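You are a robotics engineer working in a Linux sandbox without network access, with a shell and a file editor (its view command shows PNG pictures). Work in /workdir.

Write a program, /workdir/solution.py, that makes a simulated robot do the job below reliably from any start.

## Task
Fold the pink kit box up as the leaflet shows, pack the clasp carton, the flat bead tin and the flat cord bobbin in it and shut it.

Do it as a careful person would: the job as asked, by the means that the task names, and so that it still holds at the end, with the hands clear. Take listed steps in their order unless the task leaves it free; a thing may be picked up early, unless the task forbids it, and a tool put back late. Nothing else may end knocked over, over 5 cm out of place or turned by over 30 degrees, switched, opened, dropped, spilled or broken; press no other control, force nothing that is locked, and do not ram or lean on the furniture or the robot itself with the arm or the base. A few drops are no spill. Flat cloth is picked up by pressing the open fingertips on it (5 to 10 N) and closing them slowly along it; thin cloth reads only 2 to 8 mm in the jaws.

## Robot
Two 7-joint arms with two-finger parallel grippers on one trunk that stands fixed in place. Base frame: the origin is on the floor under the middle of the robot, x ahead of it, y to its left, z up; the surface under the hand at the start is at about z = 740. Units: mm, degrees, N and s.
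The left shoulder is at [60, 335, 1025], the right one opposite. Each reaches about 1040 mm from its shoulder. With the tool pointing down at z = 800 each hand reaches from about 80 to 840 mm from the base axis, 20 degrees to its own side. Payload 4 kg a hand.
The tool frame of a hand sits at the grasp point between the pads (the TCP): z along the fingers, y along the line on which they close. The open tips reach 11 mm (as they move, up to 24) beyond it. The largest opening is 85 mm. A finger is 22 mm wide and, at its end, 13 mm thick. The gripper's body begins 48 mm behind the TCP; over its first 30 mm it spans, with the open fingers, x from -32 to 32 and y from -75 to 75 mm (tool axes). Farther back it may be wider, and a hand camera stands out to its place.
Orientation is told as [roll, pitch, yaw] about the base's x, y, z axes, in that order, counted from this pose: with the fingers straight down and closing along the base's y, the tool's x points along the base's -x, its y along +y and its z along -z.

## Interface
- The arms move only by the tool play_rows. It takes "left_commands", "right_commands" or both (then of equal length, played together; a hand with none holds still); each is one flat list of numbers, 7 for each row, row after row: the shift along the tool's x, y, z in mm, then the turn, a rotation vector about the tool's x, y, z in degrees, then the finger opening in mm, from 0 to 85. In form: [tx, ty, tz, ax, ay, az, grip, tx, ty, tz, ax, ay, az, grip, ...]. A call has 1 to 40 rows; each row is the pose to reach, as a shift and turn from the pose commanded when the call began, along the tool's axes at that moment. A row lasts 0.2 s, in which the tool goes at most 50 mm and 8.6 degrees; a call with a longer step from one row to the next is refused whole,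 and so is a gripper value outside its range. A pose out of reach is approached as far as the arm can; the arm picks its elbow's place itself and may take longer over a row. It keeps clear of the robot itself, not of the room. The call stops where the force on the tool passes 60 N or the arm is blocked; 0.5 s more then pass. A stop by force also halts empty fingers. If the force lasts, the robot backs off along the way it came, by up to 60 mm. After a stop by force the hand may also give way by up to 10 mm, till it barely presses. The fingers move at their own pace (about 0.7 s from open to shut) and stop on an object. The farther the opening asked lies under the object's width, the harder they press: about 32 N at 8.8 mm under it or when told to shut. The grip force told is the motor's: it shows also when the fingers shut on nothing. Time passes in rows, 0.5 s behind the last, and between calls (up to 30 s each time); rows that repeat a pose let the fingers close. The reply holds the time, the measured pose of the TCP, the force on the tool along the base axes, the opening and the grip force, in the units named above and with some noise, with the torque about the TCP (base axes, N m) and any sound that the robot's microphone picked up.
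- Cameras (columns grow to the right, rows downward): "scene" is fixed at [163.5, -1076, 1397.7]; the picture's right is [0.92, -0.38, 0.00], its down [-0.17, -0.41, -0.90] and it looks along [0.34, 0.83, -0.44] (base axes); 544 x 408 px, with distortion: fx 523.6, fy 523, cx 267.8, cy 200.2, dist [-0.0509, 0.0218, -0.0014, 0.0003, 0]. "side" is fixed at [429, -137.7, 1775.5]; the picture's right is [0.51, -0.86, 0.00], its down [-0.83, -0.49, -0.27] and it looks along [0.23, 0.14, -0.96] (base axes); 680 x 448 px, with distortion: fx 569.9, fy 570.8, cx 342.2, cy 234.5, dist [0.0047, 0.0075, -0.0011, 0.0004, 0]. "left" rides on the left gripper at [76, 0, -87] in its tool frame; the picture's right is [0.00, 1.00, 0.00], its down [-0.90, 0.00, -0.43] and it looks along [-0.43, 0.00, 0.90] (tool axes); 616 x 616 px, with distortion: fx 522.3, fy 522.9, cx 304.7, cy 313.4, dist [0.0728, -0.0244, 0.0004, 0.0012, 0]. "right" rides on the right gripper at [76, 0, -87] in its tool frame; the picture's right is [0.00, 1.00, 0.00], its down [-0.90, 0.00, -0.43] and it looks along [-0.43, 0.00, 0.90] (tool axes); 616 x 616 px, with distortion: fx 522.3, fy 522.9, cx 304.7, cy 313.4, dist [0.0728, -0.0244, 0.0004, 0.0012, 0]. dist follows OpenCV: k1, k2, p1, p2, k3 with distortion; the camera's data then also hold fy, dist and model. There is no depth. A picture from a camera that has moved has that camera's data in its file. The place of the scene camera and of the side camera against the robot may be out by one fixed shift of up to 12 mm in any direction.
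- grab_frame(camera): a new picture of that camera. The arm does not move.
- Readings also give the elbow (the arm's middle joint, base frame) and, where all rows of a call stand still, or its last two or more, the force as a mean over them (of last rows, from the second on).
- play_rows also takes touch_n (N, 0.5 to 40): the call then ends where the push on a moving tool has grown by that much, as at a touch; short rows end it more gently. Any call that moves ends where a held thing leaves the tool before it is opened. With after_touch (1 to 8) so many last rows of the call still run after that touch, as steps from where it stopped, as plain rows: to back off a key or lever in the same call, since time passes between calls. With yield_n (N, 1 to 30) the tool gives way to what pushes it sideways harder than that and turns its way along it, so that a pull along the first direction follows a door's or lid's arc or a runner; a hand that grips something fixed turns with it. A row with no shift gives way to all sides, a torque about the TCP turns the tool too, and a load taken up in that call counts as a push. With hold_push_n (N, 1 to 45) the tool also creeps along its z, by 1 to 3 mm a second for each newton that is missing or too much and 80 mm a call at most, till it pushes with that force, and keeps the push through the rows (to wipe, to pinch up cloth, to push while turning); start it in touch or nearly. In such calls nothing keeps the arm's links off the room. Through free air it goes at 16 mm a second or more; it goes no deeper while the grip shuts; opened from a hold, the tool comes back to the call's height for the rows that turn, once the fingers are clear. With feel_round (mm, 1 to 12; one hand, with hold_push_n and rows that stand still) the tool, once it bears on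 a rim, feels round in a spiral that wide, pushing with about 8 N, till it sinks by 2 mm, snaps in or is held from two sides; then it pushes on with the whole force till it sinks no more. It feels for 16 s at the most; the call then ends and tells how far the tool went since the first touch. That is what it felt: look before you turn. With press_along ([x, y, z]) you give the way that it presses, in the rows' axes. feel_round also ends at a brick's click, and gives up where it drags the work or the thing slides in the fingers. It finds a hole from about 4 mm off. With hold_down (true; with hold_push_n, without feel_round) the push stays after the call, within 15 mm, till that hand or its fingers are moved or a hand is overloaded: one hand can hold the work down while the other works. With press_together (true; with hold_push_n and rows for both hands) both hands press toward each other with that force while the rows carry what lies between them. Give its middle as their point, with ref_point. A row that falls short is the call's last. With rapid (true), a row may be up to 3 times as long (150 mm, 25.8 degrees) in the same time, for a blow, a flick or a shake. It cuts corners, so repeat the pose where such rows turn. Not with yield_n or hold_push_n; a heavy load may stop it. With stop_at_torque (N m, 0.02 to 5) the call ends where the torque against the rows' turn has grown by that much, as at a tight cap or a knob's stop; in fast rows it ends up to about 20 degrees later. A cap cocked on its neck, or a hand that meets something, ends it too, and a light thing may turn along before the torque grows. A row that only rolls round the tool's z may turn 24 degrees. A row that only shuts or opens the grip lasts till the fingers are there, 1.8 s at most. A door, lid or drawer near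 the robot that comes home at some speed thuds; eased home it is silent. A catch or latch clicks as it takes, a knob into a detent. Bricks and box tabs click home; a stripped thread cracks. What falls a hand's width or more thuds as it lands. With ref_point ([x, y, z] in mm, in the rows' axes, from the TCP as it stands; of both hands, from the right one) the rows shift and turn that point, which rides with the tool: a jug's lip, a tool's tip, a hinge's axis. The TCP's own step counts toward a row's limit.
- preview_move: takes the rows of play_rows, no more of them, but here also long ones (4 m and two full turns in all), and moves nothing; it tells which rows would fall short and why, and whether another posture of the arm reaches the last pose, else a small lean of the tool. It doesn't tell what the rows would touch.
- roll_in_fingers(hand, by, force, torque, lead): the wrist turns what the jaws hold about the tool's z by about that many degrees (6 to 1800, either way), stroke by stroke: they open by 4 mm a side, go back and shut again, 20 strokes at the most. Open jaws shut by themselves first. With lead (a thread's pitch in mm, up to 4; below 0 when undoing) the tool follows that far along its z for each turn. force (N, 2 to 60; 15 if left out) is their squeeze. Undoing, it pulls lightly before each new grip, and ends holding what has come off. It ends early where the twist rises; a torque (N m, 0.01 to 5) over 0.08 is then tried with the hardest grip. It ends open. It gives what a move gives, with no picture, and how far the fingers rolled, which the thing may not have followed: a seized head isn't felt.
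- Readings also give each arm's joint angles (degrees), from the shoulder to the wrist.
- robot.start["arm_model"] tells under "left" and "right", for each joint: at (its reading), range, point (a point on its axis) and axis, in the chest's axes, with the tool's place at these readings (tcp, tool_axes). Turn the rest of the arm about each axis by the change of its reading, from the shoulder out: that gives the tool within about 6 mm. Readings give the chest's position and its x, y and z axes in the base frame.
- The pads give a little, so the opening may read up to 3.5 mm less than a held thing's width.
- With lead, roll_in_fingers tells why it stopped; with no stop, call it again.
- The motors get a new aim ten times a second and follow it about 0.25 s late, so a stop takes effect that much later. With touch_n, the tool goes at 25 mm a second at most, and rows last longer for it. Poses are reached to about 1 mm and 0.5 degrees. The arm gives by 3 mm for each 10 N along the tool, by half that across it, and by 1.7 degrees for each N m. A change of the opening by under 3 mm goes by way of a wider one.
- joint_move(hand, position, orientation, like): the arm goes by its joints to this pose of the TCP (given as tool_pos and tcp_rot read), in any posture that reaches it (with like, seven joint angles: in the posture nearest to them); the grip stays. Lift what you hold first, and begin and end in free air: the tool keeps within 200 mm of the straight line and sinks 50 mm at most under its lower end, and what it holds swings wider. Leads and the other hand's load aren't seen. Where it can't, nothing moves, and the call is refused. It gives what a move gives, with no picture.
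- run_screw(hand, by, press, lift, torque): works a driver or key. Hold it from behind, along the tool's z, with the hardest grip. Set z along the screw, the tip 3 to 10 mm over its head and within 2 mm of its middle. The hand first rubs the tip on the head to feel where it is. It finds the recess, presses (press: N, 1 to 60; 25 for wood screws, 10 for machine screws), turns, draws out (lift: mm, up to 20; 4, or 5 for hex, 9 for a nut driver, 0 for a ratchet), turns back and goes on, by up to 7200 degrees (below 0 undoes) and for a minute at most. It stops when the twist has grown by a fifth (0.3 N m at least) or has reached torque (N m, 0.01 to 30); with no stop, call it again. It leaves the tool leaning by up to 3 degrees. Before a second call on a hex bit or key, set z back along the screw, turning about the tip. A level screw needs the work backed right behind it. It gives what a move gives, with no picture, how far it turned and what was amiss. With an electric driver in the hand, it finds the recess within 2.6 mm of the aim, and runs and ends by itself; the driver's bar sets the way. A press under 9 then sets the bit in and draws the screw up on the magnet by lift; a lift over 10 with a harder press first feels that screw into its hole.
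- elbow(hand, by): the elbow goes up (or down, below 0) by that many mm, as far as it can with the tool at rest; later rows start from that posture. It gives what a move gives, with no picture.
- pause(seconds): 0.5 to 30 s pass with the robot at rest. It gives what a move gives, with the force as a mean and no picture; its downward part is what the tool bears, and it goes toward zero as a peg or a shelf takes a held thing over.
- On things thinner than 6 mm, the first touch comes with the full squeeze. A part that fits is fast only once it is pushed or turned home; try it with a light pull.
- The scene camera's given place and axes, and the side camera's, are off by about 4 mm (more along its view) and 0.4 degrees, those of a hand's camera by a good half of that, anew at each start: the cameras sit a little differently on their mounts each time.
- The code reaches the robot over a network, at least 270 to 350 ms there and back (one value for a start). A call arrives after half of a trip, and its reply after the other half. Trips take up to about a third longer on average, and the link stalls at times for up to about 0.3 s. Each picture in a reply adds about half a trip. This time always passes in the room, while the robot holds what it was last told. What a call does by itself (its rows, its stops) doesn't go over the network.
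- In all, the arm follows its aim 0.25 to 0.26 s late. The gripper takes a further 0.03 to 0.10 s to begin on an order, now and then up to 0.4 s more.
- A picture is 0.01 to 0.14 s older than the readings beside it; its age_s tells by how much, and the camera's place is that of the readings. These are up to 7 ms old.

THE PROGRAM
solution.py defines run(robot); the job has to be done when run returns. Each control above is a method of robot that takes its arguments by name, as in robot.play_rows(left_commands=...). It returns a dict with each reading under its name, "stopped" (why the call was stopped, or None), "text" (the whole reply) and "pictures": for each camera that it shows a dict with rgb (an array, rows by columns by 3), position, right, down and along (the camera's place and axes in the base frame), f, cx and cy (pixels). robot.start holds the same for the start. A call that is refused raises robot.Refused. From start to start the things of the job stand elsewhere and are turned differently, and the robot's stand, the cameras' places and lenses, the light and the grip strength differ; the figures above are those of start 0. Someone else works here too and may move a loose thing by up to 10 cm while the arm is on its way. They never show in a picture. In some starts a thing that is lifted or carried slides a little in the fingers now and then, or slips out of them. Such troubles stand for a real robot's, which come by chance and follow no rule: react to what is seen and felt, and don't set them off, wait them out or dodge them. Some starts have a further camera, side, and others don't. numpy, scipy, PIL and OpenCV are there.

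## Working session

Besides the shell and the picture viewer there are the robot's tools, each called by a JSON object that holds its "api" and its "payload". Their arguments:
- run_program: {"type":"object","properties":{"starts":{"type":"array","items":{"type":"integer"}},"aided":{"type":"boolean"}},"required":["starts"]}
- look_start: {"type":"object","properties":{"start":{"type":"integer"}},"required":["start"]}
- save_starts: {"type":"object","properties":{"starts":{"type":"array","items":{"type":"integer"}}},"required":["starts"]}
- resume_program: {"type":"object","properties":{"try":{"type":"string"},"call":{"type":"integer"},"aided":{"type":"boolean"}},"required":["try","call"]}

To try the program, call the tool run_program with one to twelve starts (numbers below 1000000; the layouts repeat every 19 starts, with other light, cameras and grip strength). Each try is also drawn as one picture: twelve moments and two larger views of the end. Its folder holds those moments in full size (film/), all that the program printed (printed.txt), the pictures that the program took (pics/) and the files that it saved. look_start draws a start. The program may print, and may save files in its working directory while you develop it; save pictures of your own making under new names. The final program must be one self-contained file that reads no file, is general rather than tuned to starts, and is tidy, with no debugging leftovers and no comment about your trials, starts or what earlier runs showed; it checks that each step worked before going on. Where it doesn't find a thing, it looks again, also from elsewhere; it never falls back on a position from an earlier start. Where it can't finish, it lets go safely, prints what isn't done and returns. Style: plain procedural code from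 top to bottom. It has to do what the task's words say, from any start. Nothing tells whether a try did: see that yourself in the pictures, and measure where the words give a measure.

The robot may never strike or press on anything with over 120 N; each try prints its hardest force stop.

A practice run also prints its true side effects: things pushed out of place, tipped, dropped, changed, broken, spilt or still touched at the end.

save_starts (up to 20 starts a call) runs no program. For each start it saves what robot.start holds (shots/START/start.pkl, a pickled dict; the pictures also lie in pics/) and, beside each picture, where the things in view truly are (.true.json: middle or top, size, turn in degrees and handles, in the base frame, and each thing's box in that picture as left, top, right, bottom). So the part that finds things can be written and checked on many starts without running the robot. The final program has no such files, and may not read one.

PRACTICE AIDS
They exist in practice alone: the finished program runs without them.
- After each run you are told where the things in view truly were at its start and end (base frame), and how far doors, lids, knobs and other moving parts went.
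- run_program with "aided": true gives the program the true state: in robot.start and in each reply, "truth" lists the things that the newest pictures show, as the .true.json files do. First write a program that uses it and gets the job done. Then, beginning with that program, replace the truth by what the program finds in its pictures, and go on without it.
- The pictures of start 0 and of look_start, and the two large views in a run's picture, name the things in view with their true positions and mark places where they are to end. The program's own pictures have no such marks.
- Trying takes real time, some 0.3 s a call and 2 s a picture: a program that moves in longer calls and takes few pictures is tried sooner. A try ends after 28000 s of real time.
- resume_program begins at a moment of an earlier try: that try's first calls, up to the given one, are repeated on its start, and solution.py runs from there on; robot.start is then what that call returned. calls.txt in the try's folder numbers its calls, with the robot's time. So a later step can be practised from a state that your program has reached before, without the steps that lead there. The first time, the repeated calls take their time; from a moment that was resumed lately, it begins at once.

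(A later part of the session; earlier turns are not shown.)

```bash
cd /workdir && cat src/5_items.py src/6_main.py src/dbg.py mk.py r.sh
```

```text
# ---------------------------------------------------------------- picking and placing

def at_item(u, v, height, cam, lean, width, grip, rows=1):
    """The pose that holds a thing of this width with its bottom at that height."""
    back = tip_length(width) - tip_length(grip)
    w = height + 2.6 + 11 * abs(sin(lean)) + back * cos(lean)
    return P(u + back * sin(lean) * cos(cam), v + back * sin(lean) * sin(cam), w, lean * cos(cam), lean * sin(cam), cam, grip, rows)


def item_at(name):
    return in_frame(*S['item', name])


def hand_for(name):
    return 'right' if item_at(name)[0] > 0 else 'left'


def find_items(names, shots=None):
    """Finds things anywhere on the table, with a second round of pictures if need be."""
    shots = shots or survey()
    for name in names:
        found = spot(name, shots)
        if found is None:
            shots = shots + view(FROM_FRONT) + view(P(300, -60, 270, 0, 0, 270, 85)) + view(P(330, 60, 270, 0, 0, 180, 85))
            found = spot(name, shots)
        compare_item(name, found)  #D
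        if found is None:
            raise Unfinished(f'the {name} was not found')
        S['item', name] = found


def grasp_plan(name, hand, lengthwise):
    """Place, side of the camera, lean and the width between the fingers for gripping a thing."""
    u, v, yaw = item_at(name) * [SIDE[hand], 1, 1]
    cam, lean, width, way = 270, 12, WIDTH[name], 1
    if name == CARTON:
        cam, lean = (SIDE[hand] * (yaw + 90) - 90) % 180 + 90, 0
        if not lengthwise and 135 < cam < 225:
            cam, width = cam % 180 + 90, CARTON_BREADTH
        way = 1 if cam > 180 else -1
    while abs(lean) < 30 and not all(in_reach(hand, at_item(u, v, h, cam, lean, width, 80)) for h in (0, 80)):
        lean += 3 * way
    return u, v, cam, lean, width


def holding(hand, width):
    return abs(reading(hand, 'grip_width') - width + 1) < 5 and reading(hand, 'gripper_force') > 8


def pick(name, hand, lengthwise):
    """Looks at a thing from close above, grips it and returns how it is held."""
    u, v, cam, lean, width = grasp_plan(name, hand, lengthwise)
    move({hand: [ready(cam, 80)]})
    for _ in range(6):
        move({hand: [at_item(u, v, 80, cam, lean, width, 80), 2]})
        found = spot(name, [photograph(hand)], S['item', name])
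        compare_item(name, found)  #D
        if found is None:
            raise Blocked(f'the {name} is no longer where it was')
        S['item', name], before = found, (u, v, cam)
        u, v, cam, lean, width = grasp_plan(name, hand, lengthwise)
        if np.hypot(u - before[0], v - before[1]) > 25 or abs(cam - before[2]) > 30:
            continue
        wide = [at_item(u, v, height, cam, lean, width, width + 24) for height in (80, 24, 0)]
        move({hand: [wide[0], wide[1], 1]})
        if move({hand: [wide[2]]}, step=8, touch_n=8):
            move({hand: [at_item(u, v, 0, cam, lean, width, width - 10), 3]})
            st('grip %.0f' % reading(hand, 'gripper_force'), hand)
            if holding(hand, width):
                S['load'] = hand
                return u, v, cam, lean, width
            move({hand: [shifted(wide[2], w=2), 3]})
        move({hand: [shifted(wide[1], w=16)]})
    raise Blocked(f'the {name} could not be gripped')


def carry(hand, width, path):
    move({hand: path + [1]}, step=30)
    st('carried', hand)
    if not holding(hand, width):
        raise Blocked('the thing slipped out of the fingers')


def set_down(hand, u, v, floor, cam, lean, width, gap):
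    """Lowers the thing till it rests, opens the fingers by gap and draws them up past it."""
    move({hand: [at_item(u, v, floor - 3, cam, lean, width, width - 10, 3)]}, touch_n=4)
    st('set', hand)
    S['load'] = None
    height = max(floor, where(hand)[2] - at_item(u, v, 0, cam, lean, width, width)[2]) + 0.5
    free = at_item(u, v, height, cam, lean, width, width + gap)
    move({hand: [free, 3, shifted(free, w=11), shifted(free, w=22)]})
    return height


def park(name, hand, place):
    """Carries a thing, low over the table, to a place beside the work."""
    u, v, cam, lean, width = pick(name, hand, False)
    end = 180 if width == CARTON_BREADTH else cam
    carry(hand, width, [at_item(*point, lean, width, width - 10) for point in ((u, v, 26, cam), (*place, 26, end), (*place, 8, end))])
    set_down(hand, *place, 0, end, lean, width, 24)
    move({hand: [at_item(*place, 80, end, lean, width, 80), 1]})


def pack(name, hand):
    """Puts a thing in the box: the carton crosswise at the front, the round ones side by side behind it."""
    u, v, cam, lean, width = pick(name, hand, True)
    taken = [item_at(other)[0] * SIDE[hand] for other in S['packed'] if other != CARTON]
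    slant, place, entry = 0, (0, -27), -27
    if name != CARTON:
        slant, place, entry = 12, (-17 if taken and taken[0] > 0 else 17, 24), 10
    lifted = [at_item(u, v, height, cam, lean, width, width - 10) for height in (30, 50)]
    across = [at_item(*point, 270, slant, width, width - 10)
              for point in ((260, -10, 60), (200, -10, 92), (place[0], entry, 92), (*place, 28), (*place, 7))]
    carry(hand, width, lifted + across[:3])
    move({hand: across[3:]}, touch_n=4)
    st('in box', hand)
    u, v = np.array(place) + S['pose', hand][:2] - across[4][:2]
    height = set_down(hand, u, v, 3, 270, slant, width, 10)
    if name != CARTON and not taken and height < 8:
        # The hand is too wide to set it down in the corner, so the shut fingers shove it there.
        move({hand: [P(10, v - 3, 36, 0, -12, 270, width + 10), P(-22, v, 34, 0, -12), 2, P(-22, v, 9, 0, -12), 1]})
        move({hand: [P(19, v, 9, 0, -12)]}, touch_n=8)
        st('shoved', hand)
        move({hand: [P(12, v, 12, 0, -12), P(10, v, 40, 0, -12)]})
    q = S['pose', hand]
    move({hand: [P(q[0], entry - slant / 3, 100, 0, -slant, 270, q[6]), INTO_BOX]})


def in_box(name):
    u, v, _ = item_at(name)
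    return abs(u) < 75 and abs(v) < 45


def pack_item(name):
    for _ in range(TRIES + 2):
        hand = hand_for(name)
        attempt(pack, name, hand)
        found = spot(name, view(INTO_BOX, [hand]), S['origin'], 110, 19)
        compare_item(name, found)  #D
        look()
        if found is not None:
            S['item', name] = found
        if not in_box(name):
            find_items([name])
        if in_box(name):
            S['packed'].append(name)
            return
    raise Unfinished(f'the {name} could not be packed')


# ---------------------------------------------------------------- making room and laying the blank square

def distance_to(u, v, areas):
    """Distance of a point from the nearest of some areas, each given by half its width and its ends along v."""
    return min(np.hypot(max(abs(u) - half, 0), max(near - v, v - far, 0)) for half, near, far in areas)


def room_at(point):
    """How far a point lies from where the hands will work and from where the blank will slide."""
    room = distance_to(*point, ((300, -60, 60), (265, -175, 175), (185, 0, 310)))
    blank = in_frame(S['box']['x'], S['box']['y'], S['box']['yaw'])
    for t in np.linspace(0, 2, 41):
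        u, v = turn([0, 0, -blank[2] * min(2 - t, 1)])[:2, :2] @ (point - blank[:2] * max(1 - t, 0))
        room = min(room, distance_to(u, v, ((238, -55, 55), (142, -123, 205), (84, 0, 290))))
    return room


def well_placed(name):
    hand = hand_for(name)
    u, v, cam, lean, width = grasp_plan(name, hand, True)
    return room_at(item_at(name)[:2]) > 47 and lean == (0 if name == CARTON else 12)


def parking_place(name, hand):
    others = [item_at(other)[:2] for other in WIDTH if other != name]
    for u, v in sorted(np.mgrid[250:451:10, 20:261:10].reshape(2, -1).T, key=lambda p: np.hypot(p[0] - 330, p[1] - 130)):
        point = np.array([SIDE[hand] * u, v])
        if all(np.linalg.norm(point - other) > 100 for other in others) and room_at(point) > 58:
            if in_reach(hand, at_item(u, v + 15, 80, 270, 0, 50, 80)):
                return u, v
    raise Unfinished(f'there is no room for the {name} beside the box')


def make_room():
    """Moves the things that lie in the way of the folding, or far off, to places beside it."""
    for name in WIDTH:
        for _ in range(TRIES):
            if well_placed(name):
                break
            hand = hand_for(name)
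            attempt(park, name, hand, parking_place(name, hand))
            found = spot(name, [photograph(hand)], measured(hand)[0])
            compare_item(name, found)  #D
            if found is None:
                find_items([name])
            else:
                S['item', name] = found


def drag(blank):
    """Presses on the far side wall, slides the blank to the middle of the frame and swings it towards square."""
    wall = blank[2] + (180 if blank[2] < 0 else 0)
    hand = 'right' if blank[0] + 128 * cos(wall) > 0 else 'left'
    first = 90 + SIDE[hand] * (wall - 90)
    swing = -SIDE[hand] * np.clip(blank[2], -52, 52)
    # The card creeps under the fingertips, so they turn further than it has to.
    spin = 1.55 * swing
    cam = first + (180 if max(first, first + spin) < 100 else 0)
    centre = blank[:2] * [SIDE[hand], 1]
    start = P(*(centre + [128 * cos(first), 128 * sin(first)]), 3, 0, 0, cam, 78)
    move({hand: [shifted(start, w=100)], OTHER[hand]: [shifted(OUT_OF_THE_WAY, u=110)]})
    hold(hand, start, 16, above=30)
    pressed = np.append(S['pose', hand] - start[:7], 0)
    beyond = -centre * min(0.3, 0.04 + 5 / max(np.hypot(*centre), 1))
    arc = [P(*(beyond + [128 * cos(first + t * swing), 128 * sin(first + t * swing)]), 3, 0, 0, cam + t * spin, 78) + pressed
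           for t in np.linspace(0, 1, int(abs(spin) / 3) + 2)]
    move({hand: arc + [1]}, step=12)
    st('dragged', hand)
    let_go(hand, 100)


def find_blank(shots, box, reach):
    box = fit_box(shots, seek_box(shots, box, reach, 180), [], (14, 7, 4))
    score = agreement(shots, box, 6)
    S['score'] = score  #D
    compare(box, ['blank'])  #D
    return box if len(score) > 60 and score.mean() > 0.3 else None


def square_blank():
    """Slides the blank to the frame and turns it so that its lid points away from the robot."""
    for _ in range(10):
        shots = view(FROM_FRONT)
        box = find_blank(shots, {**S['box'], 'x': S['origin'][0], 'y': S['origin'][1]}, 192) or find_blank(shots + survey(), S['box'], 264)
        if not box:
            raise Unfinished('the flat box could not be made out')
        S['box'] = box
        blank = in_frame(box['x'], box['y'], box['yaw'])
        log('blank', blank)
        if all(np.abs(blank) < [20, 8, 3.5]):
            set_frame([box['x'], box['y']], box['yaw'])
            shots += view(FROM_ASIDE) + view(FROM_ABOVE)
            S['box'] = box = fit_box(shots, fit_box(shots, box, [], (8, 4)), [], (8, 4, 3), True)
            S['score'] = agreement(shots, box, 4)  #D
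            compare(box, ['calib'])  #D
            set_frame([box['x'], box['y']], box['yaw'])
            return
        attempt(drag, blank)
    raise Unfinished('the flat box could not be laid square')


# ---------------------------------------------------------------- the job

def begin(robot):
    S.clear()
    S.update(robot=robot, reply=robot.start, holder=None, load=None, clicks=0, clicked=set(), fast={'tuck'}, packed=[])
    note(robot.start)
    draw_blank()
    for hand in HANDS:
        S['lens', hand] = np.zeros(6)
        S['aim', hand] = measured(hand)
        S['pose', hand] = P(0, 0, 0, cam=135 + reading(hand, 'joint angles')[6], grip=np.clip(reading(hand, 'grip_width'), 0, 85))
    set_frame([500, 0], -90)


def lay_out():
    shots = survey()
    flat = {'x': 500, 'y': 0, 'yaw': 0, **dict.fromkeys(CREASES, 0)}
    S['box'] = find_blank(shots, flat, 264) or find_blank(view(FROM_FRONT) + view(FROM_ABOVE), flat, 360)
    if not S['box']:
        raise Unfinished('the flat box was not found')
    edge, leaflet = free_depth(shots)
    find_items(WIDTH, shots)
    # The blank juts out over the table's edge or lies well behind it, or the finger that lifts it would catch there.
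    x = np.clip(470, edge + 61, edge + 102) if edge > 330 else np.clip(leaflet - 310, edge + 140, 470)
    set_frame([x, 20], -90)
    log('frame', edge, leaflet, S['origin'])
    make_room()
    square_blank()


def lock_walls():
    for count in range(TRIES + 1):
        S['clicked'] = {hand for hand in S['clicked'] if S['box'][hand + ' outer wall'] > 78}
        hands = [hand for hand in HANDS if S['box'][hand + ' outer wall'] <= 78 or (hand not in S['clicked'] and count < 2)]
        if not hands:
            break
        if count == TRIES:
            raise Unfinished('the side walls would not lock')
        attempt(roll_sides, hands)
        look([hand + ' wall top' for hand in hands])
    for hand in HANDS:
        for part, angle in (('outer wall', 90), ('wall top', 87), ('inner wall', 93), ('front ear', 90), ('back ear', 90)):
            S['box'][hand + ' ' + part] = angle
            S['fast'].add(hand + ' ' + part)


def fold_up():
    achieve(['front'], 76, raise_front, 'left')
    achieve(['back'], 32, lift_back, 'left')
    achieve(['back'], 76, crease_back, 'left')
    for hand in HANDS:
        ears = [hand + ' front ear', hand + ' back ear']
        achieve(ears, 70, fold_ears, hand)
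        S['fast'].update(ears)
    for hand in HANDS[::-1]:
        achieve([hand + ' outer wall'], 35, raise_side, hand)
    lock_walls()


def shut():
    S['fast'].remove('tuck')
    achieve(['tuck'], 30, crease_tuck, 'right')
    for hand in HANDS[::-1]:
        achieve([hand + ' wing'], 80, fold_wing, hand)
        S['fast'].add(hand + ' wing')
    achieve(['lid'], 70, tuck_in, 'left')
    for _ in range(TRIES):
        pressed = attempt(press_square, 'left')
        look(['lid'])
        if pressed and S['box']['back'] + S['box']['lid'] > 174:
            return
    raise Unfinished('the lid would not stay down')


def run(robot):
    begin(robot)
    left_to_do = ['folding the box up', *[f'packing the {name}' for name in WIDTH], 'shutting the box']
    try:
        lay_out()
        fold_up()
        left_to_do.pop(0)
        for name in WIDTH:
            pack_item(name)
            left_to_do.pop(0)
        shut()
        print('Done: the box is folded, packed and shut.')
    except (Blocked, Unfinished) as trouble:
        withdraw()
        print(f"Stopped, because {trouble}. Not done: {', '.join(left_to_do)}.")
    final_report()  #D


import json, builtins
np.set_printoptions(precision=1, suppress=True, linewidth=200)
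_LOG = open('log.txt', 'w')
T = {'truth': {}, 'now': [], 'calls': -1, 'shots': []}
RESCUE = False
def log(*a):
    _LOG.write(' '.join(str(x) for x in a) + '\n'); _LOG.flush()
def print(*a):
    log('PRINT', *a); builtins.print(*a)
def note(r):
    T['calls'] += 1
    if r.get('truth'):
        for x in r['truth']: T['truth'][x['name']] = x
        T['now'] = r['truth']
    for l in r.get('text', '').split('\n'):
        if any(k in l for k in ('reach', 'leant', 'sound', 'heard', 'click', 'clear', 'stopped')) and 'as much as was asked' not in l: log('    !!', 'left tool' if 'left the tool' in l else l[:200])
    return r
class Spy:
    def __init__(s, robot): s.r = robot; s.Refused = robot.Refused; s.start = robot.start; s.play_rows = robot.play_rows; s.joint_move = getattr(robot, 'joint_move', None)
    def grab_frame(s, camera): return note(s.r.grab_frame(camera=camera))
def shot_taken(hand): T['shots'].append('%03d_%s' % (T['calls'], hand))
def inv(p): return S['axes'].T @ (np.asarray(p, float) - S['origin'])
def ab(n): return ''.join(w[0] for w in n.split()) if n != 'lid' else 'lid'
def angles():
    cur = {ab(x['name'][13:]): x['now'] for x in T['now'] if 'now' in x}
    old = T.setdefault('shown', {})
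    s = ' '.join(f"{k}={v:.0f}" for k, v in sorted(cur.items()) if abs(v - old.get(k, 0)) > 1.5)
    old.update({k: v for k, v in cur.items() if abs(v - old.get(k, 0)) > 1.5})
    b = [x for x in T['now'] if x['name'] == 'pink kit box']
    return s + (f" box {inv(b[0]['centre']).round().astype(int)} {b[0]['yaw']-S['yaw']:.0f} t{b[0]['tilt']}" if b else '')
def st(tag='', *hands):
    r = S['reply']
    log(' ', tag, f"#{T['calls']} t{r['time']:.0f}", *[f"| {h[0]} {where(h)[:3]} F{force(h).round().astype(int)}" + (f" g{r[h+'_grip_width']}" if r[h+'_grip_width']>0.5 else '') for h in hands or HANDS], '|', angles())
def dump(tag, **more):
    with open('looks.jsonl', 'a') as f:
        f.write(json.dumps({'tag': tag, 'shots': T['shots'], 'truth': T['truth'], 'frame': [*S['origin'], S['yaw']], 'before': S.get('box'), 'fast': list(S['fast']), 'lens': {h: list(S['lens', h]) for h in HANDS},
                            'colour': {h: [float(x) for x in S.get(('table colour', h), [])] for h in HANDS}, **more}, default=float) + '\n')
    T['shots'] = []
TN = {'front': 'front wall', 'back': 'back wall', 'tuck': 'tuck flap', 'left wing': 'left lid wing', 'right wing': 'right lid wing'}
def true_box():
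    b = T['truth']['pink kit box']
    return {'x': b['centre'][0], 'y': b['centre'][1], 'yaw': b['yaw'], **{n: T['truth'].get('pink kit box ' + TN.get(n, n), {'now': 0})['now'] for n in CREASES}}
def compare(box, touched):
    dump('look', touched=list(touched), box=box)
    head = f"LOOK {'/'.join(ab(n) if ' ' in n else n for n in touched)} #{T['calls']} t{S['reply']['time']:.0f} n{len(S['score'])} s{np.mean(S['score']):.2f}"
    if not T['truth']:
        log(head, box and (np.array([box['x'], box['y'], box['yaw']]), *[f'{ab(n)}={box[n]:.0f}' for n in CREASES if n in touched]))
        return box
    t = true_box()
    if not box:
        log(head, 'NONE'); return t if RESCUE else box
    e = np.array([box['x'] - t['x'], box['y'] - t['y'], (box['yaw'] - t['yaw'] + 180) % 360 - 180])
    bad = [n for n in CREASES if abs(box[n] - t[n]) > 6 and 'top' not in n and 'inner' not in n and not ('ear' in n and t[n] < 0) and not (t['lid'] > 80 and n != 'lid')]
    log(head, np.array([t['x'], t['y'], t['yaw']]).round(), 'err', e, *[f'{ab(n)}={box[n]:.0f}/{t[n]:.0f}' for n in CREASES if n in touched or n in bad or (n == 'back' and 'lid' in touched)], 'MISMATCH' * bool(bad or np.abs(e).max() > 3))
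    return t if RESCUE and (bad or np.abs(e).max() > 3) else box
def compare_item(name, found):
    dump('item', name=name, found=None if found is None else list(found))
    t = T['truth'].get(name)
    log('ITEM', name.split()[-1], f"#{T['calls']} s{S['score']:.2f}", None if found is None else in_frame(*found).round(),
        *([] if not t else ['true', in_frame(*t['centre'][:2], t['yaw']).round(), 'z', round(t['centre'][2] - TABLE), 'tilt', t.get('tilt')]))
def final_report():
    log('END', f"#{T['calls']} t{S['reply']['time']:.0f}", *([f'{ab(n)}={v:.0f}' for n, v in true_box().items()] if T['truth'] else []))
_run = run
def run(robot): _run(Spy(robot))
def joints_log(tag=''): log('   J', tag, *[f"{h[0]} {np.array(reading(h,'joint angles')).round().astype(int)}" for h in HANDS])
"""python3 mk.py dev [extra.py] | final"""
import sys, glob, re
s=''.join(open(f).read() for f in sorted(glob.glob('/workdir/src/[0-9]_*.py')))
if sys.argv[1]=='final':
    s='\n'.join(l for l in s.split('\n') if not (l.endswith('#D') or re.match(r'\s*(st|log|note)\(',l)))
else:
    s+=open('/workdir/src/dbg.py').read()
    for f in sys.argv[2:]: s+='\n'+open(f).read()
open('/workdir/solution.py','w').write(s); compile(s,'s','exec'); print(len(s.split('\n')),'lines')
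cd /workdir; date; n=${1:-$(ls runs|tail -1|cut -c1-3)}; for d in runs/${n}_*; do echo "== $d lifts $(grep -c lift1 $d/log.txt) locks $(grep -c '  lock' $d/log.txt) drags $(grep -c dragged $d/log.txt) looks $(grep -c ^LOOK $d/log.txt) unw $(grep -c unwound $d/log.txt)"; grep -E "^(PRINT|END|    !!)|MISMATCH|NONE" $d/log.txt | grep -vE "left tool|click, click|LOOK blank|Done:" | sed 's/, approached as far as the arm can//; s/(1 is at the shoulder)//' | cut -c1-170 | head -${2:-12}; done
```

```bash
cd /workdir && python3 mk.py dev && python3 dev/mock2.py 0 2>&1 | tail -3; df -h /workdir | tail -1
```

```text
1407 lines
Backing out: the tuck flap did not pass behind the front wall
Done: the box is folded, packed and shut.
0 ok 336 calls 90 pics 1022 s
/dev/vda        252G  2.0G   80G   3% /
```

{"api": "run_program", "payload": {"starts": [57,59,60,64,66,71,72,74,75,65,68], "aided": true}}

```text
start 57: the program ran to its end; ended at 1274 s after 462 calls; force stops 0; side effects: none; picture: runs/049_start57/film.png
truly, at the start (base frame, mm): pink kit box middle [551.0, 30.0, 741.0], turned -54.0 degrees; clasp carton middle [720.0, -357.0, 748.0], turned 116.0 degrees; pink kit box inside top [554.0, 33.0, 743.0], turned -54.0 degrees; flat bead tin middle [783.0, -52.0, 748.0], turned 27.0 degrees; flat cord bobbin middle [715.0, 315.0, 748.0], turned 113.0 degrees; pink kit box right front ear middle [547.0, -113.0, 741.0], turned to -0.0 degrees (shut 90.0, open 0.0); pink kit box right outer wall middle [626.0, -74.0, 741.0], turned to -0.0 degrees (shut 90.0, open 0.0); pink kit box right wall top middle [648.0, -104.0, 741.0], turned to 0.0 degrees (shut 90.0, open 0.0); pink kit box front wall middle [480.0, -21.0, 741.0], turned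 to 0.0 degrees (shut 90.0, open 0.0); pink kit box right inner wall middle [670.0, -134.0, 741.0], turned to 0.0 degrees (shut 90.0, open 0.0); pink kit box left inner wall middle [432.0, 195.0, 741.0], turned to 0.0 degrees (shut 90.0, open 0.0); pink kit box left wall top middle [454.0, 165.0, 741.0], turned to 0.0 degrees (shut 90.0, open 0.0); pink kit box left back ear middle [555.0, 174.0, 741.0], turned to 0.0 degrees (shut 90.0, open 0.0); pink kit box left outer wall middle [476.0, 134.0, 741.0], turned to -0.0 degrees (shut 90.0, open 0.0); pink kit box left lid wing middle [630.0, 220.0, 741.0], turned to 0.0 degrees (shut 90.0, open 0.0); pink kit box right back ear middle [688.0, -11.0, 741.0], turned to 0.0 degrees (shut 90.0, open 0.0)
truly, at the end (base frame, mm): pink kit box middle [461.0, 20.0, 741.0], turned -90.0 degrees; clasp carton middle [435.0, 20.0, 751.0], turned -90.0 degrees; pink kit box inside top [465.0, 20.0, 743.0], turned -90.0 degrees; flat bead tin middle [485.0, -36.0, 751.0], turned 23.0 degrees; flat cord bobbin middle [485.0, 37.0, 751.0], turned 111.0 degrees; pink kit box right wall top middle [460.0, -70.0, 811.0], turned to 89.9 degrees (shut 90.0, open 0.0); pink kit box left wall top middle [461.0, 110.0, 811.0], turned to 88.4 degrees (shut 90.0, open 0.0); pink kit box right outer wall middle [460.0, -73.0, 776.0], turned to 89.6 degrees (shut 90.0, open 0.0); pink kit box left outer wall middle [461.0, 114.0, 776.0], turned to 89.6 degrees (shut 90.0, open 0.0); pink kit box right lid wing middle [463.0, -62.0, 783.0], turned to 89.7 degrees (shut 90.0, open 0.0); pink kit box left lid wing middle [464.0, 101.0, 783.0], turned to 91.6 degrees (shut 90.0, open 0.0); pink kit box right front ear middle [430.0, -70.0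, 775.0], turned to 89.7 degrees (shut 90.0, open 0.0); pink kit box left front ear middle [431.0, 110.0, 775.0], turned to 89.5 degrees (shut 90.0, open 0.0); pink kit box right inner wall middle [460.0, -66.0, 777.0], turned to 89.5 degrees (shut 90.0, open 0.0); pink kit box left inner wall middle [461.0, 107.0, 777.0], turned to 91.0 degrees (shut 90.0, open 0.0); pink kit box right back ear middle [490.0, -70.0, 774.0], turned to 89.5 degrees (shut 90.0, open 0.0)
truly, parts that move: pink kit box right front ear turns from 90 (shut) to 0 (open) degrees: -0 at the start, -33.9 to 164.8 on the way, 89.7 at the end; pink kit box right outer wall turns from 90 (shut) to 0 (open) degrees: -0 at the start, -0.8 to 90.6 on the way, 89.6 at the end; pink kit box right wall top turns from 90 (shut) to 0 (open) degrees: 0 at the start, -1.1 to 96.8 on the way, 89.9 at the end; pink kit box front wall turns from 90 (shut) to 0 (open) degrees: 0 at the start, -0.1 to 148.7 on the way, 90 at the end; pink kit box right inner wall turns from 90 (shut) to 0 (open) degrees: 0 at the start, 0 to 107.3 on the way, 89.5 at the end; pink kit box left inner wall turns from 90 (shut) to 0 (open) degrees: 0 at the start, 0 to 109.9 on the way, 91 at the end; pink kit box left wall top turns from 90 (shut) to 0 (open) degrees: 0 at the start, -1.1 to 96.2 on the way, 88.4 at the end; pink kit box left back ear turns from 90 (shut) to 0 (open) degrees: 0 at the start, -27.9 to 162.6 on the way, 89.5 at the end
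Done: the box is folded, packed and shut.

start 59: the program ran to its end; ended at 1225 s after 461 calls; force stops 0; side effects: none; picture: runs/049_start59/film.png
truly, at the start (base frame, mm): pink kit box middle [406.0, 30.0, 741.0], turned -127.0 degrees; clasp carton middle [641.0, -303.0, 748.0], turned -119.0 degrees; pink kit box inside top [409.0, 28.0, 743.0], turned -127.0 degrees; flat bead tin middle [475.0, -295.0, 748.0], turned 73.0 degrees; flat cord bobbin middle [518.0, 296.0, 748.0], turned -6.0 degrees; pink kit box left wall top middle [507.0, 162.0, 741.0], turned to 0.0 degrees (shut 90.0, open 0.0); pink kit box left inner wall middle [530.0, 191.0, 741.0], turned to 0.0 degrees (shut 90.0, open 0.0); pink kit box left outer wall middle [484.0, 132.0, 741.0], turned to -0.0 degrees (shut 90.0, open 0.0); pink kit box left back ear middle [545.0, 68.0, 741.0], turned to 0.0 degrees (shut 90.0, open 0.0); pink kit box left front ear middle [406.0, 173.0, 741.0], turned to -0.0 degrees (shut 90.0, open 0.0); pink kit box left lid wing middle [611.0, 9.0, 741.0], turned to 0.0 degrees (shut 90.0, open 0.0); pink kit box right lid wing middle [480.0, -162.0, 741.0], turned to 0.0 degrees (shut 90.0, open 0.0); pink kit box back wall middle [477.0, -24.0, 741.0], turned to -0.0 degrees (shut 90.0, open 0.0); pink kit box front wall middle [336.0, 84.0, 741.0], turned to 0.0 degrees (shut 90.0, open 0.0); pink kit box tuck flap middle [612.0, -127.0, 741.0], turned to -0.0 degrees (shut 90.0, open 0.0); pink kit box lid middle [546.0, -77.0, 741.0], turned to -0.0 degrees (shut 90.0, open 0.0)
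truly, at the end (base frame, mm): pink kit box middle [427.0, 24.0, 741.0], turned -94.0 degrees; clasp carton middle [402.0, 27.0, 751.0], turned -94.0 degrees; pink kit box inside top [431.0, 24.0, 743.0], turned -94.0 degrees; flat bead tin middle [448.0, -34.0, 751.0], turned 71.0 degrees; flat cord bobbin middle [450.0, 41.0, 751.0], turned -9.0 degrees; pink kit box right wall top middle [420.0, -66.0, 811.0], turned to 88.7 degrees (shut 90.0, open 0.0); pink kit box left wall top middle [433.0, 114.0, 811.0], turned to 86.4 degrees (shut 90.0, open 0.0); pink kit box right outer wall middle [420.0, -69.0, 776.0], turned to 89.6 degrees (shut 90.0, open 0.0); pink kit box right lid wing middle [422.0, -58.0, 783.0], turned to 89.9 degrees (shut 90.0, open 0.0); pink kit box left outer wall middle [434.0, 117.0, 776.0], turned to 89.6 degrees (shut 90.0, open 0.0); pink kit box right front ear middle [390.0, -63.0, 775.0], turned to 89.7 degrees (shut 90.0, open 0.0); pink kit box left lid wing middle [435.0, 105.0, 783.0], turned to 91.4 degrees (shut 90.0, open 0.0); pink kit box right inner wall middle [420.0, -62.0, 777.0], turned to 90.7 degrees (shut 90.0, open 0.0); pink kit box left front ear middle [403.0, 116.0, 775.0], turned to 89.5 degrees (shut 90.0, open 0.0); pink kit box left inner wall middle [433.0, 110.0, 777.0], turned to 93.0 degrees (shut 90.0, open 0.0); pink kit box right back ear middle [449.0, -68.0, 774.0], turned to 89.5 degrees (shut 90.0, open 0.0)
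truly, parts that move: pink kit box left wall top turns from 90 (shut) to 0 (open) degrees: 0 at the start, -1 to 90.2 on the way, 86.4 at the end; pink kit box left inner wall turns from 90 (shut) to 0 (open) degrees: 0 at the start, -0.1 to 109.7 on the way, 93 at the end; pink kit box left outer wall turns from 90 (shut) to 0 (open) degrees: -0 at the start, -1.1 to 90.6 on the way, 89.6 at the end; pink kit box left back ear turns from 90 (shut) to 0 (open) degrees: 0 at the start, -26.3 to 161.5 on the way, 89.5 at the end; pink kit box left front ear turns from 90 (shut) to 0 (open) degrees: -0 at the start, -29.6 to 161.5 on the way, 89.5 at the end; pink kit box left lid wing turns from 90 (shut) to 0 (open) degrees: 0 at the start, 0 to 165.8 on the way, 91.4 at the end; pink kit box right lid wing turns from 90 (shut) to 0 (open) degrees: 0 at the start, -1.1 to 168.7 on the way, 89.9 at the end; pink kit box back wall turns from 90 (shut) to 0 (open) degrees: -0 at the start, -0 to 147.5 on the way, 91 at the end
Done: the box is folded, packed and shut.

start 60: the program ran to its end; ended at 1214 s after 439 calls; force stops 0; side effects: none; picture: runs/049_start60/film.png
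truly, at the start (base frame, mm): pink kit box middle [418.0, -125.0, 741.0], turned -80.0 degrees; clasp carton middle [596.0, -345.0, 748.0], turned 156.0 degrees; pink kit box inside top [422.0, -125.0, 743.0], turned -80.0 degrees; flat bead tin middle [709.0, -220.0, 748.0], turned -113.0 degrees; flat cord bobbin middle [576.0, 147.0, 748.0], turned 82.0 degrees; pink kit box right inner wall middle [454.0, -325.0, 741.0], turned to 0.0 degrees (shut 90.0, open 0.0); pink kit box right wall top middle [448.0, -289.0, 741.0], turned to 0.0 degrees (shut 90.0, open 0.0); pink kit box left lid wing middle [572.0, 11.0, 741.0], turned to 0.0 degrees (shut 90.0, open 0.0); pink kit box right outer wall middle [441.0, -251.0, 741.0], turned to -0.0 degrees (shut 90.0, open 0.0); pink kit box left back ear middle [484.0, 2.0, 741.0], turned to 0.0 degrees (shut 90.0, open 0.0); pink kit box right front ear middle [353.0, -253.0, 741.0], turned to -0.0 degrees (shut 90.0, open 0.0); pink kit box right back ear middle [524.0, -222.0, 741.0], turned to 0.0 degrees (shut 90.0, open 0.0); pink kit box left wall top middle [389.0, 38.0, 741.0], turned to 0.0 degrees (shut 90.0, open 0.0); pink kit box left outer wall middle [396.0, 1.0, 741.0], turned to -0.0 degrees (shut 90.0, open 0.0); pink kit box lid middle [591.0, -95.0, 741.0], turned to -0.0 degrees (shut 90.0, open 0.0); pink kit box left inner wall middle [383.0, 74.0, 741.0], turned to 0.0 degrees (shut 90.0, open 0.0)
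truly, at the end (base frame, mm): pink kit box middle [476.0, 23.0, 741.0], turned -92.0 degrees; clasp carton middle [448.0, 22.0, 751.0], turned -91.0 degrees; pink kit box inside top [480.0, 23.0, 743.0], turned -92.0 degrees; flat bead tin middle [499.0, -31.0, 751.0], turned -114.0 degrees; flat cord bobbin middle [502.0, 39.0, 751.0], turned 81.0 degrees; pink kit box left wall top middle [479.0, 113.0, 811.0], turned to 88.7 degrees (shut 90.0, open 0.0); pink kit box right wall top middle [474.0, -67.0, 811.0], turned to 85.8 degrees (shut 90.0, open 0.0); pink kit box left outer wall middle [479.0, 117.0, 776.0], turned to 89.6 degrees (shut 90.0, open 0.0); pink kit box left lid wing middle [480.0, 104.0, 783.0], turned to 92.3 degrees (shut 90.0, open 0.0); pink kit box right outer wall middle [474.0, -70.0, 776.0], turned to 89.6 degrees (shut 90.0, open 0.0); pink kit box left front ear middle [448.0, 114.0, 775.0], turned to 89.5 degrees (shut 90.0, open 0.0); pink kit box left inner wall middle [479.0, 110.0, 777.0], turned to 90.7 degrees (shut 90.0, open 0.0); pink kit box right lid wing middle [476.0, -58.0, 783.0], turned to 92.1 degrees (shut 90.0, open 0.0); pink kit box right front ear middle [443.0, -66.0, 775.0], turned to 89.5 degrees (shut 90.0, open 0.0); pink kit box right inner wall middle [474.0, -63.0, 777.0], turned to 93.6 degrees (shut 90.0, open 0.0); pink kit box left back ear middle [508.0, 112.0, 774.0], turned to 89.5 degrees (shut 90.0, open 0.0)
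truly, parts that move: pink kit box right inner wall turns from 90 (shut) to 0 (open) degrees: 0 at the start, 0 to 109.8 on the way, 93.6 at the end; pink kit box right wall top turns from 90 (shut) to 0 (open) degrees: 0 at the start, -1 to 92.1 on the way, 85.8 at the end; pink kit box left lid wing turns from 90 (shut) to 0 (open) degrees: 0 at the start, 0 to 167.3 on the way, 92.3 at the end; pink kit box right outer wall turns from 90 (shut) to 0 (open) degrees: -0 at the start, -1 to 90.8 on the way, 89.6 at the end; pink kit box left back ear turns from 90 (shut) to 0 (open) degrees: 0 at the start, -25.8 to 160.9 on the way, 89.5 at the end; pink kit box right front ear turns from 90 (shut) to 0 (open) degrees: -0 at the start, -27.9 to 159.1 on the way, 89.5 at the end; pink kit box right back ear turns from 90 (shut) to 0 (open) degrees: 0 at the start, -25.8 to 163.2 on the way, 89.5 at the end; pink kit box left wall top turns from 90 (shut) to 0 (open) degrees: 0 at the start, -1.1 to 92 on the way, 88.7 at the end
Backing out: a pose was out of reach
While backing out: a pose was out of reach
Done: the box is folded, packed and shut.

start 64: the program ran to its end; ended at 1241 s after 477 calls; force stops 0; side effects: none; picture: runs/049_start64/film.png
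truly, at the start (base frame, mm): pink kit box middle [588.0, 13.0, 741.0], turned -121.0 degrees; clasp carton middle [737.0, -338.0, 748.0], turned 85.0 degrees; pink kit box inside top [592.0, 11.0, 743.0], turned -121.0 degrees; flat bead tin middle [610.0, -256.0, 748.0], turned -35.0 degrees; flat cord bobbin middle [802.0, 137.0, 748.0], turned -24.0 degrees; pink kit box right inner wall middle [484.0, -161.0, 741.0], turned to 0.0 degrees (shut 90.0, open 0.0); pink kit box right wall top middle [503.0, -129.0, 741.0], turned to 0.0 degrees (shut 90.0, open 0.0); pink kit box front wall middle [513.0, 58.0, 741.0], turned to 0.0 degrees (shut 90.0, open 0.0); pink kit box right outer wall middle [522.0, -97.0, 741.0], turned to -0.0 degrees (shut 90.0, open 0.0); pink kit box right back ear middle [604.0, -130.0, 741.0], turned to 0.0 degrees (shut 90.0, open 0.0); pink kit box left front ear middle [572.0, 155.0, 741.0], turned to -0.0 degrees (shut 90.0, open 0.0); pink kit box right front ear middle [455.0, -40.0, 741.0], turned to -0.0 degrees (shut 90.0, open 0.0); pink kit box right lid wing middle [683.0, -170.0, 741.0], turned to 0.0 degrees (shut 90.0, open 0.0); pink kit box left outer wall middle [654.0, 122.0, 741.0], turned to -0.0 degrees (shut 90.0, open 0.0); pink kit box left wall top middle [674.0, 155.0, 741.0], turned to 0.0 degrees (shut 90.0, open 0.0); pink kit box left inner wall middle [693.0, 187.0, 741.0], turned to 0.0 degrees (shut 90.0, open 0.0)
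truly, at the end (base frame, mm): pink kit box middle [516.0, 19.0, 741.0], turned -90.0 degrees; clasp carton middle [489.0, 19.0, 751.0], turned 89.0 degrees; pink kit box inside top [520.0, 19.0, 743.0], turned -90.0 degrees; flat bead tin middle [542.0, -35.0, 751.0], turned -38.0 degrees; flat cord bobbin middle [543.0, 36.0, 751.0], turned -17.0 degrees; pink kit box right wall top middle [515.0, -71.0, 811.0], turned to 88.2 degrees (shut 90.0, open 0.0); pink kit box left wall top middle [517.0, 109.0, 811.0], turned to 87.9 degrees (shut 90.0, open 0.0); pink kit box right outer wall middle [515.0, -74.0, 776.0], turned to 89.6 degrees (shut 90.0, open 0.0); pink kit box left outer wall middle [517.0, 113.0, 776.0], turned to 89.6 degrees (shut 90.0, open 0.0); pink kit box right lid wing middle [517.0, -62.0, 783.0], turned to 90.7 degrees (shut 90.0, open 0.0); pink kit box left lid wing middle [518.0, 101.0, 783.0], turned to 91.2 degrees (shut 90.0, open 0.0); pink kit box right front ear middle [485.0, -71.0, 775.0], turned to 89.5 degrees (shut 90.0, open 0.0); pink kit box right inner wall middle [515.0, -67.0, 777.0], turned to 91.2 degrees (shut 90.0, open 0.0); pink kit box left front ear middle [486.0, 110.0, 775.0], turned to 89.5 degrees (shut 90.0, open 0.0); pink kit box left inner wall middle [517.0, 106.0, 777.0], turned to 91.5 degrees (shut 90.0, open 0.0); pink kit box right back ear middle [545.0, -71.0, 774.0], turned to 89.5 degrees (shut 90.0, open 0.0)
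truly, parts that move: pink kit box right inner wall turns from 90 (shut) to 0 (open) degrees: 0 at the start, 0 to 109.2 on the way, 91.2 at the end; pink kit box right wall top turns from 90 (shut) to 0 (open) degrees: 0 at the start, -1 to 93.3 on the way, 88.2 at the end; pink kit box front wall turns from 90 (shut) to 0 (open) degrees: 0 at the start, -1.2 to 147.2 on the way, 89.3 at the end; pink kit box right outer wall turns from 90 (shut) to 0 (open) degrees: -0 at the start, -1 to 90.8 on the way, 89.6 at the end; pink kit box right back ear turns from 90 (shut) to 0 (open) degrees: 0 at the start, -24.6 to 160.7 on the way, 89.5 at the end; pink kit box left front ear turns from 90 (shut) to 0 (open) degrees: -0 at the start, -27.9 to 160.8 on the way, 89.5 at the end; pink kit box right front ear turns from 90 (shut) to 0 (open) degrees: -0 at the start, -27.9 to 161.4 on the way, 89.5 at the end; pink kit box right lid wing turns from 90 (shut) to 0 (open) degrees: 0 at the start, 0 to 163.8 on the way, 90.7 at the end
Done: the box is folded, packed and shut.

start 66: the program ran to its end; ended at 1252 s after 458 calls; force stops 0; side effects: none; picture: runs/049_start66/film.png
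truly, at the start (base frame, mm): pink kit box middle [585.0, 52.0, 741.0], turned -110.0 degrees; clasp carton middle [801.0, -266.0, 748.0], turned 17.0 degrees; pink kit box inside top [589.0, 50.0, 743.0], turned -110.0 degrees; flat bead tin middle [632.0, -270.0, 748.0], turned -167.0 degrees; flat cord bobbin middle [802.0, 279.0, 748.0], turned -94.0 degrees; pink kit box left front ear middle [543.0, 188.0, 741.0], turned to -0.0 degrees (shut 90.0, open 0.0); pink kit box front wall middle [503.0, 82.0, 741.0], turned to 0.0 degrees (shut 90.0, open 0.0); pink kit box left outer wall middle [629.0, 172.0, 741.0], turned to -0.0 degrees (shut 90.0, open 0.0); pink kit box left wall top middle [642.0, 207.0, 741.0], turned to 0.0 degrees (shut 90.0, open 0.0); pink kit box left inner wall middle [655.0, 242.0, 741.0], turned to 0.0 degrees (shut 90.0, open 0.0); pink kit box right inner wall middle [516.0, -139.0, 741.0], turned to 0.0 degrees (shut 90.0, open 0.0); pink kit box right wall top middle [529.0, -104.0, 741.0], turned to 0.0 degrees (shut 90.0, open 0.0); pink kit box left back ear middle [706.0, 129.0, 741.0], turned to 0.0 degrees (shut 90.0, open 0.0); pink kit box right outer wall middle [542.0, -69.0, 741.0], turned to -0.0 degrees (shut 90.0, open 0.0); pink kit box right back ear middle [628.0, -85.0, 741.0], turned to 0.0 degrees (shut 90.0, open 0.0); pink kit box right front ear middle [465.0, -25.0, 741.0], turned to -0.0 degrees (shut 90.0, open 0.0)
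truly, at the end (base frame, mm): pink kit box middle [515.0, 25.0, 741.0], turned -91.0 degrees; clasp carton middle [490.0, 26.0, 751.0], turned -91.0 degrees; pink kit box inside top [519.0, 25.0, 743.0], turned -91.0 degrees; flat bead tin middle [539.0, -31.0, 751.0], turned -168.0 degrees; flat cord bobbin middle [540.0, 42.0, 751.0], turned -94.0 degrees; pink kit box left wall top middle [517.0, 115.0, 811.0], turned to 85.4 degrees (shut 90.0, open 0.0); pink kit box right wall top middle [513.0, -65.0, 811.0], turned to 85.6 degrees (shut 90.0, open 0.0); pink kit box left outer wall middle [517.0, 118.0, 776.0], turned to 89.6 degrees (shut 90.0, open 0.0); pink kit box right outer wall middle [513.0, -69.0, 776.0], turned to 89.6 degrees (shut 90.0, open 0.0); pink kit box left lid wing middle [519.0, 106.0, 783.0], turned to 90.4 degrees (shut 90.0, open 0.0); pink kit box right lid wing middle [515.0, -57.0, 783.0], turned to 90.5 degrees (shut 90.0, open 0.0); pink kit box left front ear middle [487.0, 116.0, 775.0], turned to 89.5 degrees (shut 90.0, open 0.0); pink kit box left inner wall middle [517.0, 111.0, 777.0], turned to 94.0 degrees (shut 90.0, open 0.0); pink kit box right front ear middle [483.0, -65.0, 775.0], turned to 89.8 degrees (shut 90.0, open 0.0); pink kit box right inner wall middle [513.0, -62.0, 777.0], turned to 93.8 degrees (shut 90.0, open 0.0); pink kit box left back ear middle [547.0, 114.0, 774.0], turned to 89.5 degrees (shut 90.0, open 0.0)
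truly, parts that move: pink kit box left front ear turns from 90 (shut) to 0 (open) degrees: -0 at the start, -27.9 to 161.2 on the way, 89.5 at the end; pink kit box front wall turns from 90 (shut) to 0 (open) degrees: 0 at the start, -0.9 to 147.3 on the way, 89.8 at the end; pink kit box left outer wall turns from 90 (shut) to 0 (open) degrees: -0 at the start, -0.9 to 90.6 on the way, 89.6 at the end; pink kit box left wall top turns from 90 (shut) to 0 (open) degrees: 0 at the start, -1 to 90.5 on the way, 85.4 at the end; pink kit box left inner wall turns from 90 (shut) to 0 (open) degrees: 0 at the start, -0.1 to 109.5 on the way, 94 at the end; pink kit box right inner wall turns from 90 (shut) to 0 (open) degrees: 0 at the start, 0 to 108.9 on the way, 93.8 at the end; pink kit box right wall top turns from 90 (shut) to 0 (open) degrees: 0 at the start, -1 to 91.2 on the way, 85.6 at the end; pink kit box left back ear turns from 90 (shut) to 0 (open) degrees: 0 at the start, -24.7 to 160.1 on the way, 89.5 at the end
Done: the box is folded, packed and shut.

start 71: the program ran to its end; ended at 1182 s after 436 calls; force stops 0; side effects: none; picture: runs/049_start71/film.png
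truly, at the start (base frame, mm): pink kit box middle [469.0, 133.0, 741.0], turned -99.0 degrees; clasp carton middle [546.0, -122.0, 748.0], turned -20.0 degrees; pink kit box inside top [473.0, 132.0, 743.0], turned -99.0 degrees; flat bead tin middle [685.0, -89.0, 748.0], turned -178.0 degrees; flat cord bobbin middle [691.0, 421.0, 748.0], turned -62.0 degrees; pink kit box left wall top middle [495.0, 297.0, 741.0], turned to 0.0 degrees (shut 90.0, open 0.0); pink kit box left inner wall middle [501.0, 334.0, 741.0], turned to 0.0 degrees (shut 90.0, open 0.0); pink kit box left back ear middle [573.0, 232.0, 741.0], turned to 0.0 degrees (shut 90.0, open 0.0); pink kit box left outer wall middle [489.0, 259.0, 741.0], turned to -0.0 degrees (shut 90.0, open 0.0); pink kit box left lid wing middle [659.0, 211.0, 741.0], turned to 0.0 degrees (shut 90.0, open 0.0); pink kit box left front ear middle [401.0, 259.0, 741.0], turned to -0.0 degrees (shut 90.0, open 0.0); pink kit box back wall middle [556.0, 119.0, 741.0], turned to -0.0 degrees (shut 90.0, open 0.0); pink kit box right inner wall middle [436.0, -67.0, 741.0], turned to 0.0 degrees (shut 90.0, open 0.0); pink kit box right wall top middle [442.0, -31.0, 741.0], turned to 0.0 degrees (shut 90.0, open 0.0); pink kit box lid middle [642.0, 105.0, 741.0], turned to -0.0 degrees (shut 90.0, open 0.0); pink kit box right outer wall middle [448.0, 7.0, 741.0], turned to -0.0 degrees (shut 90.0, open 0.0)
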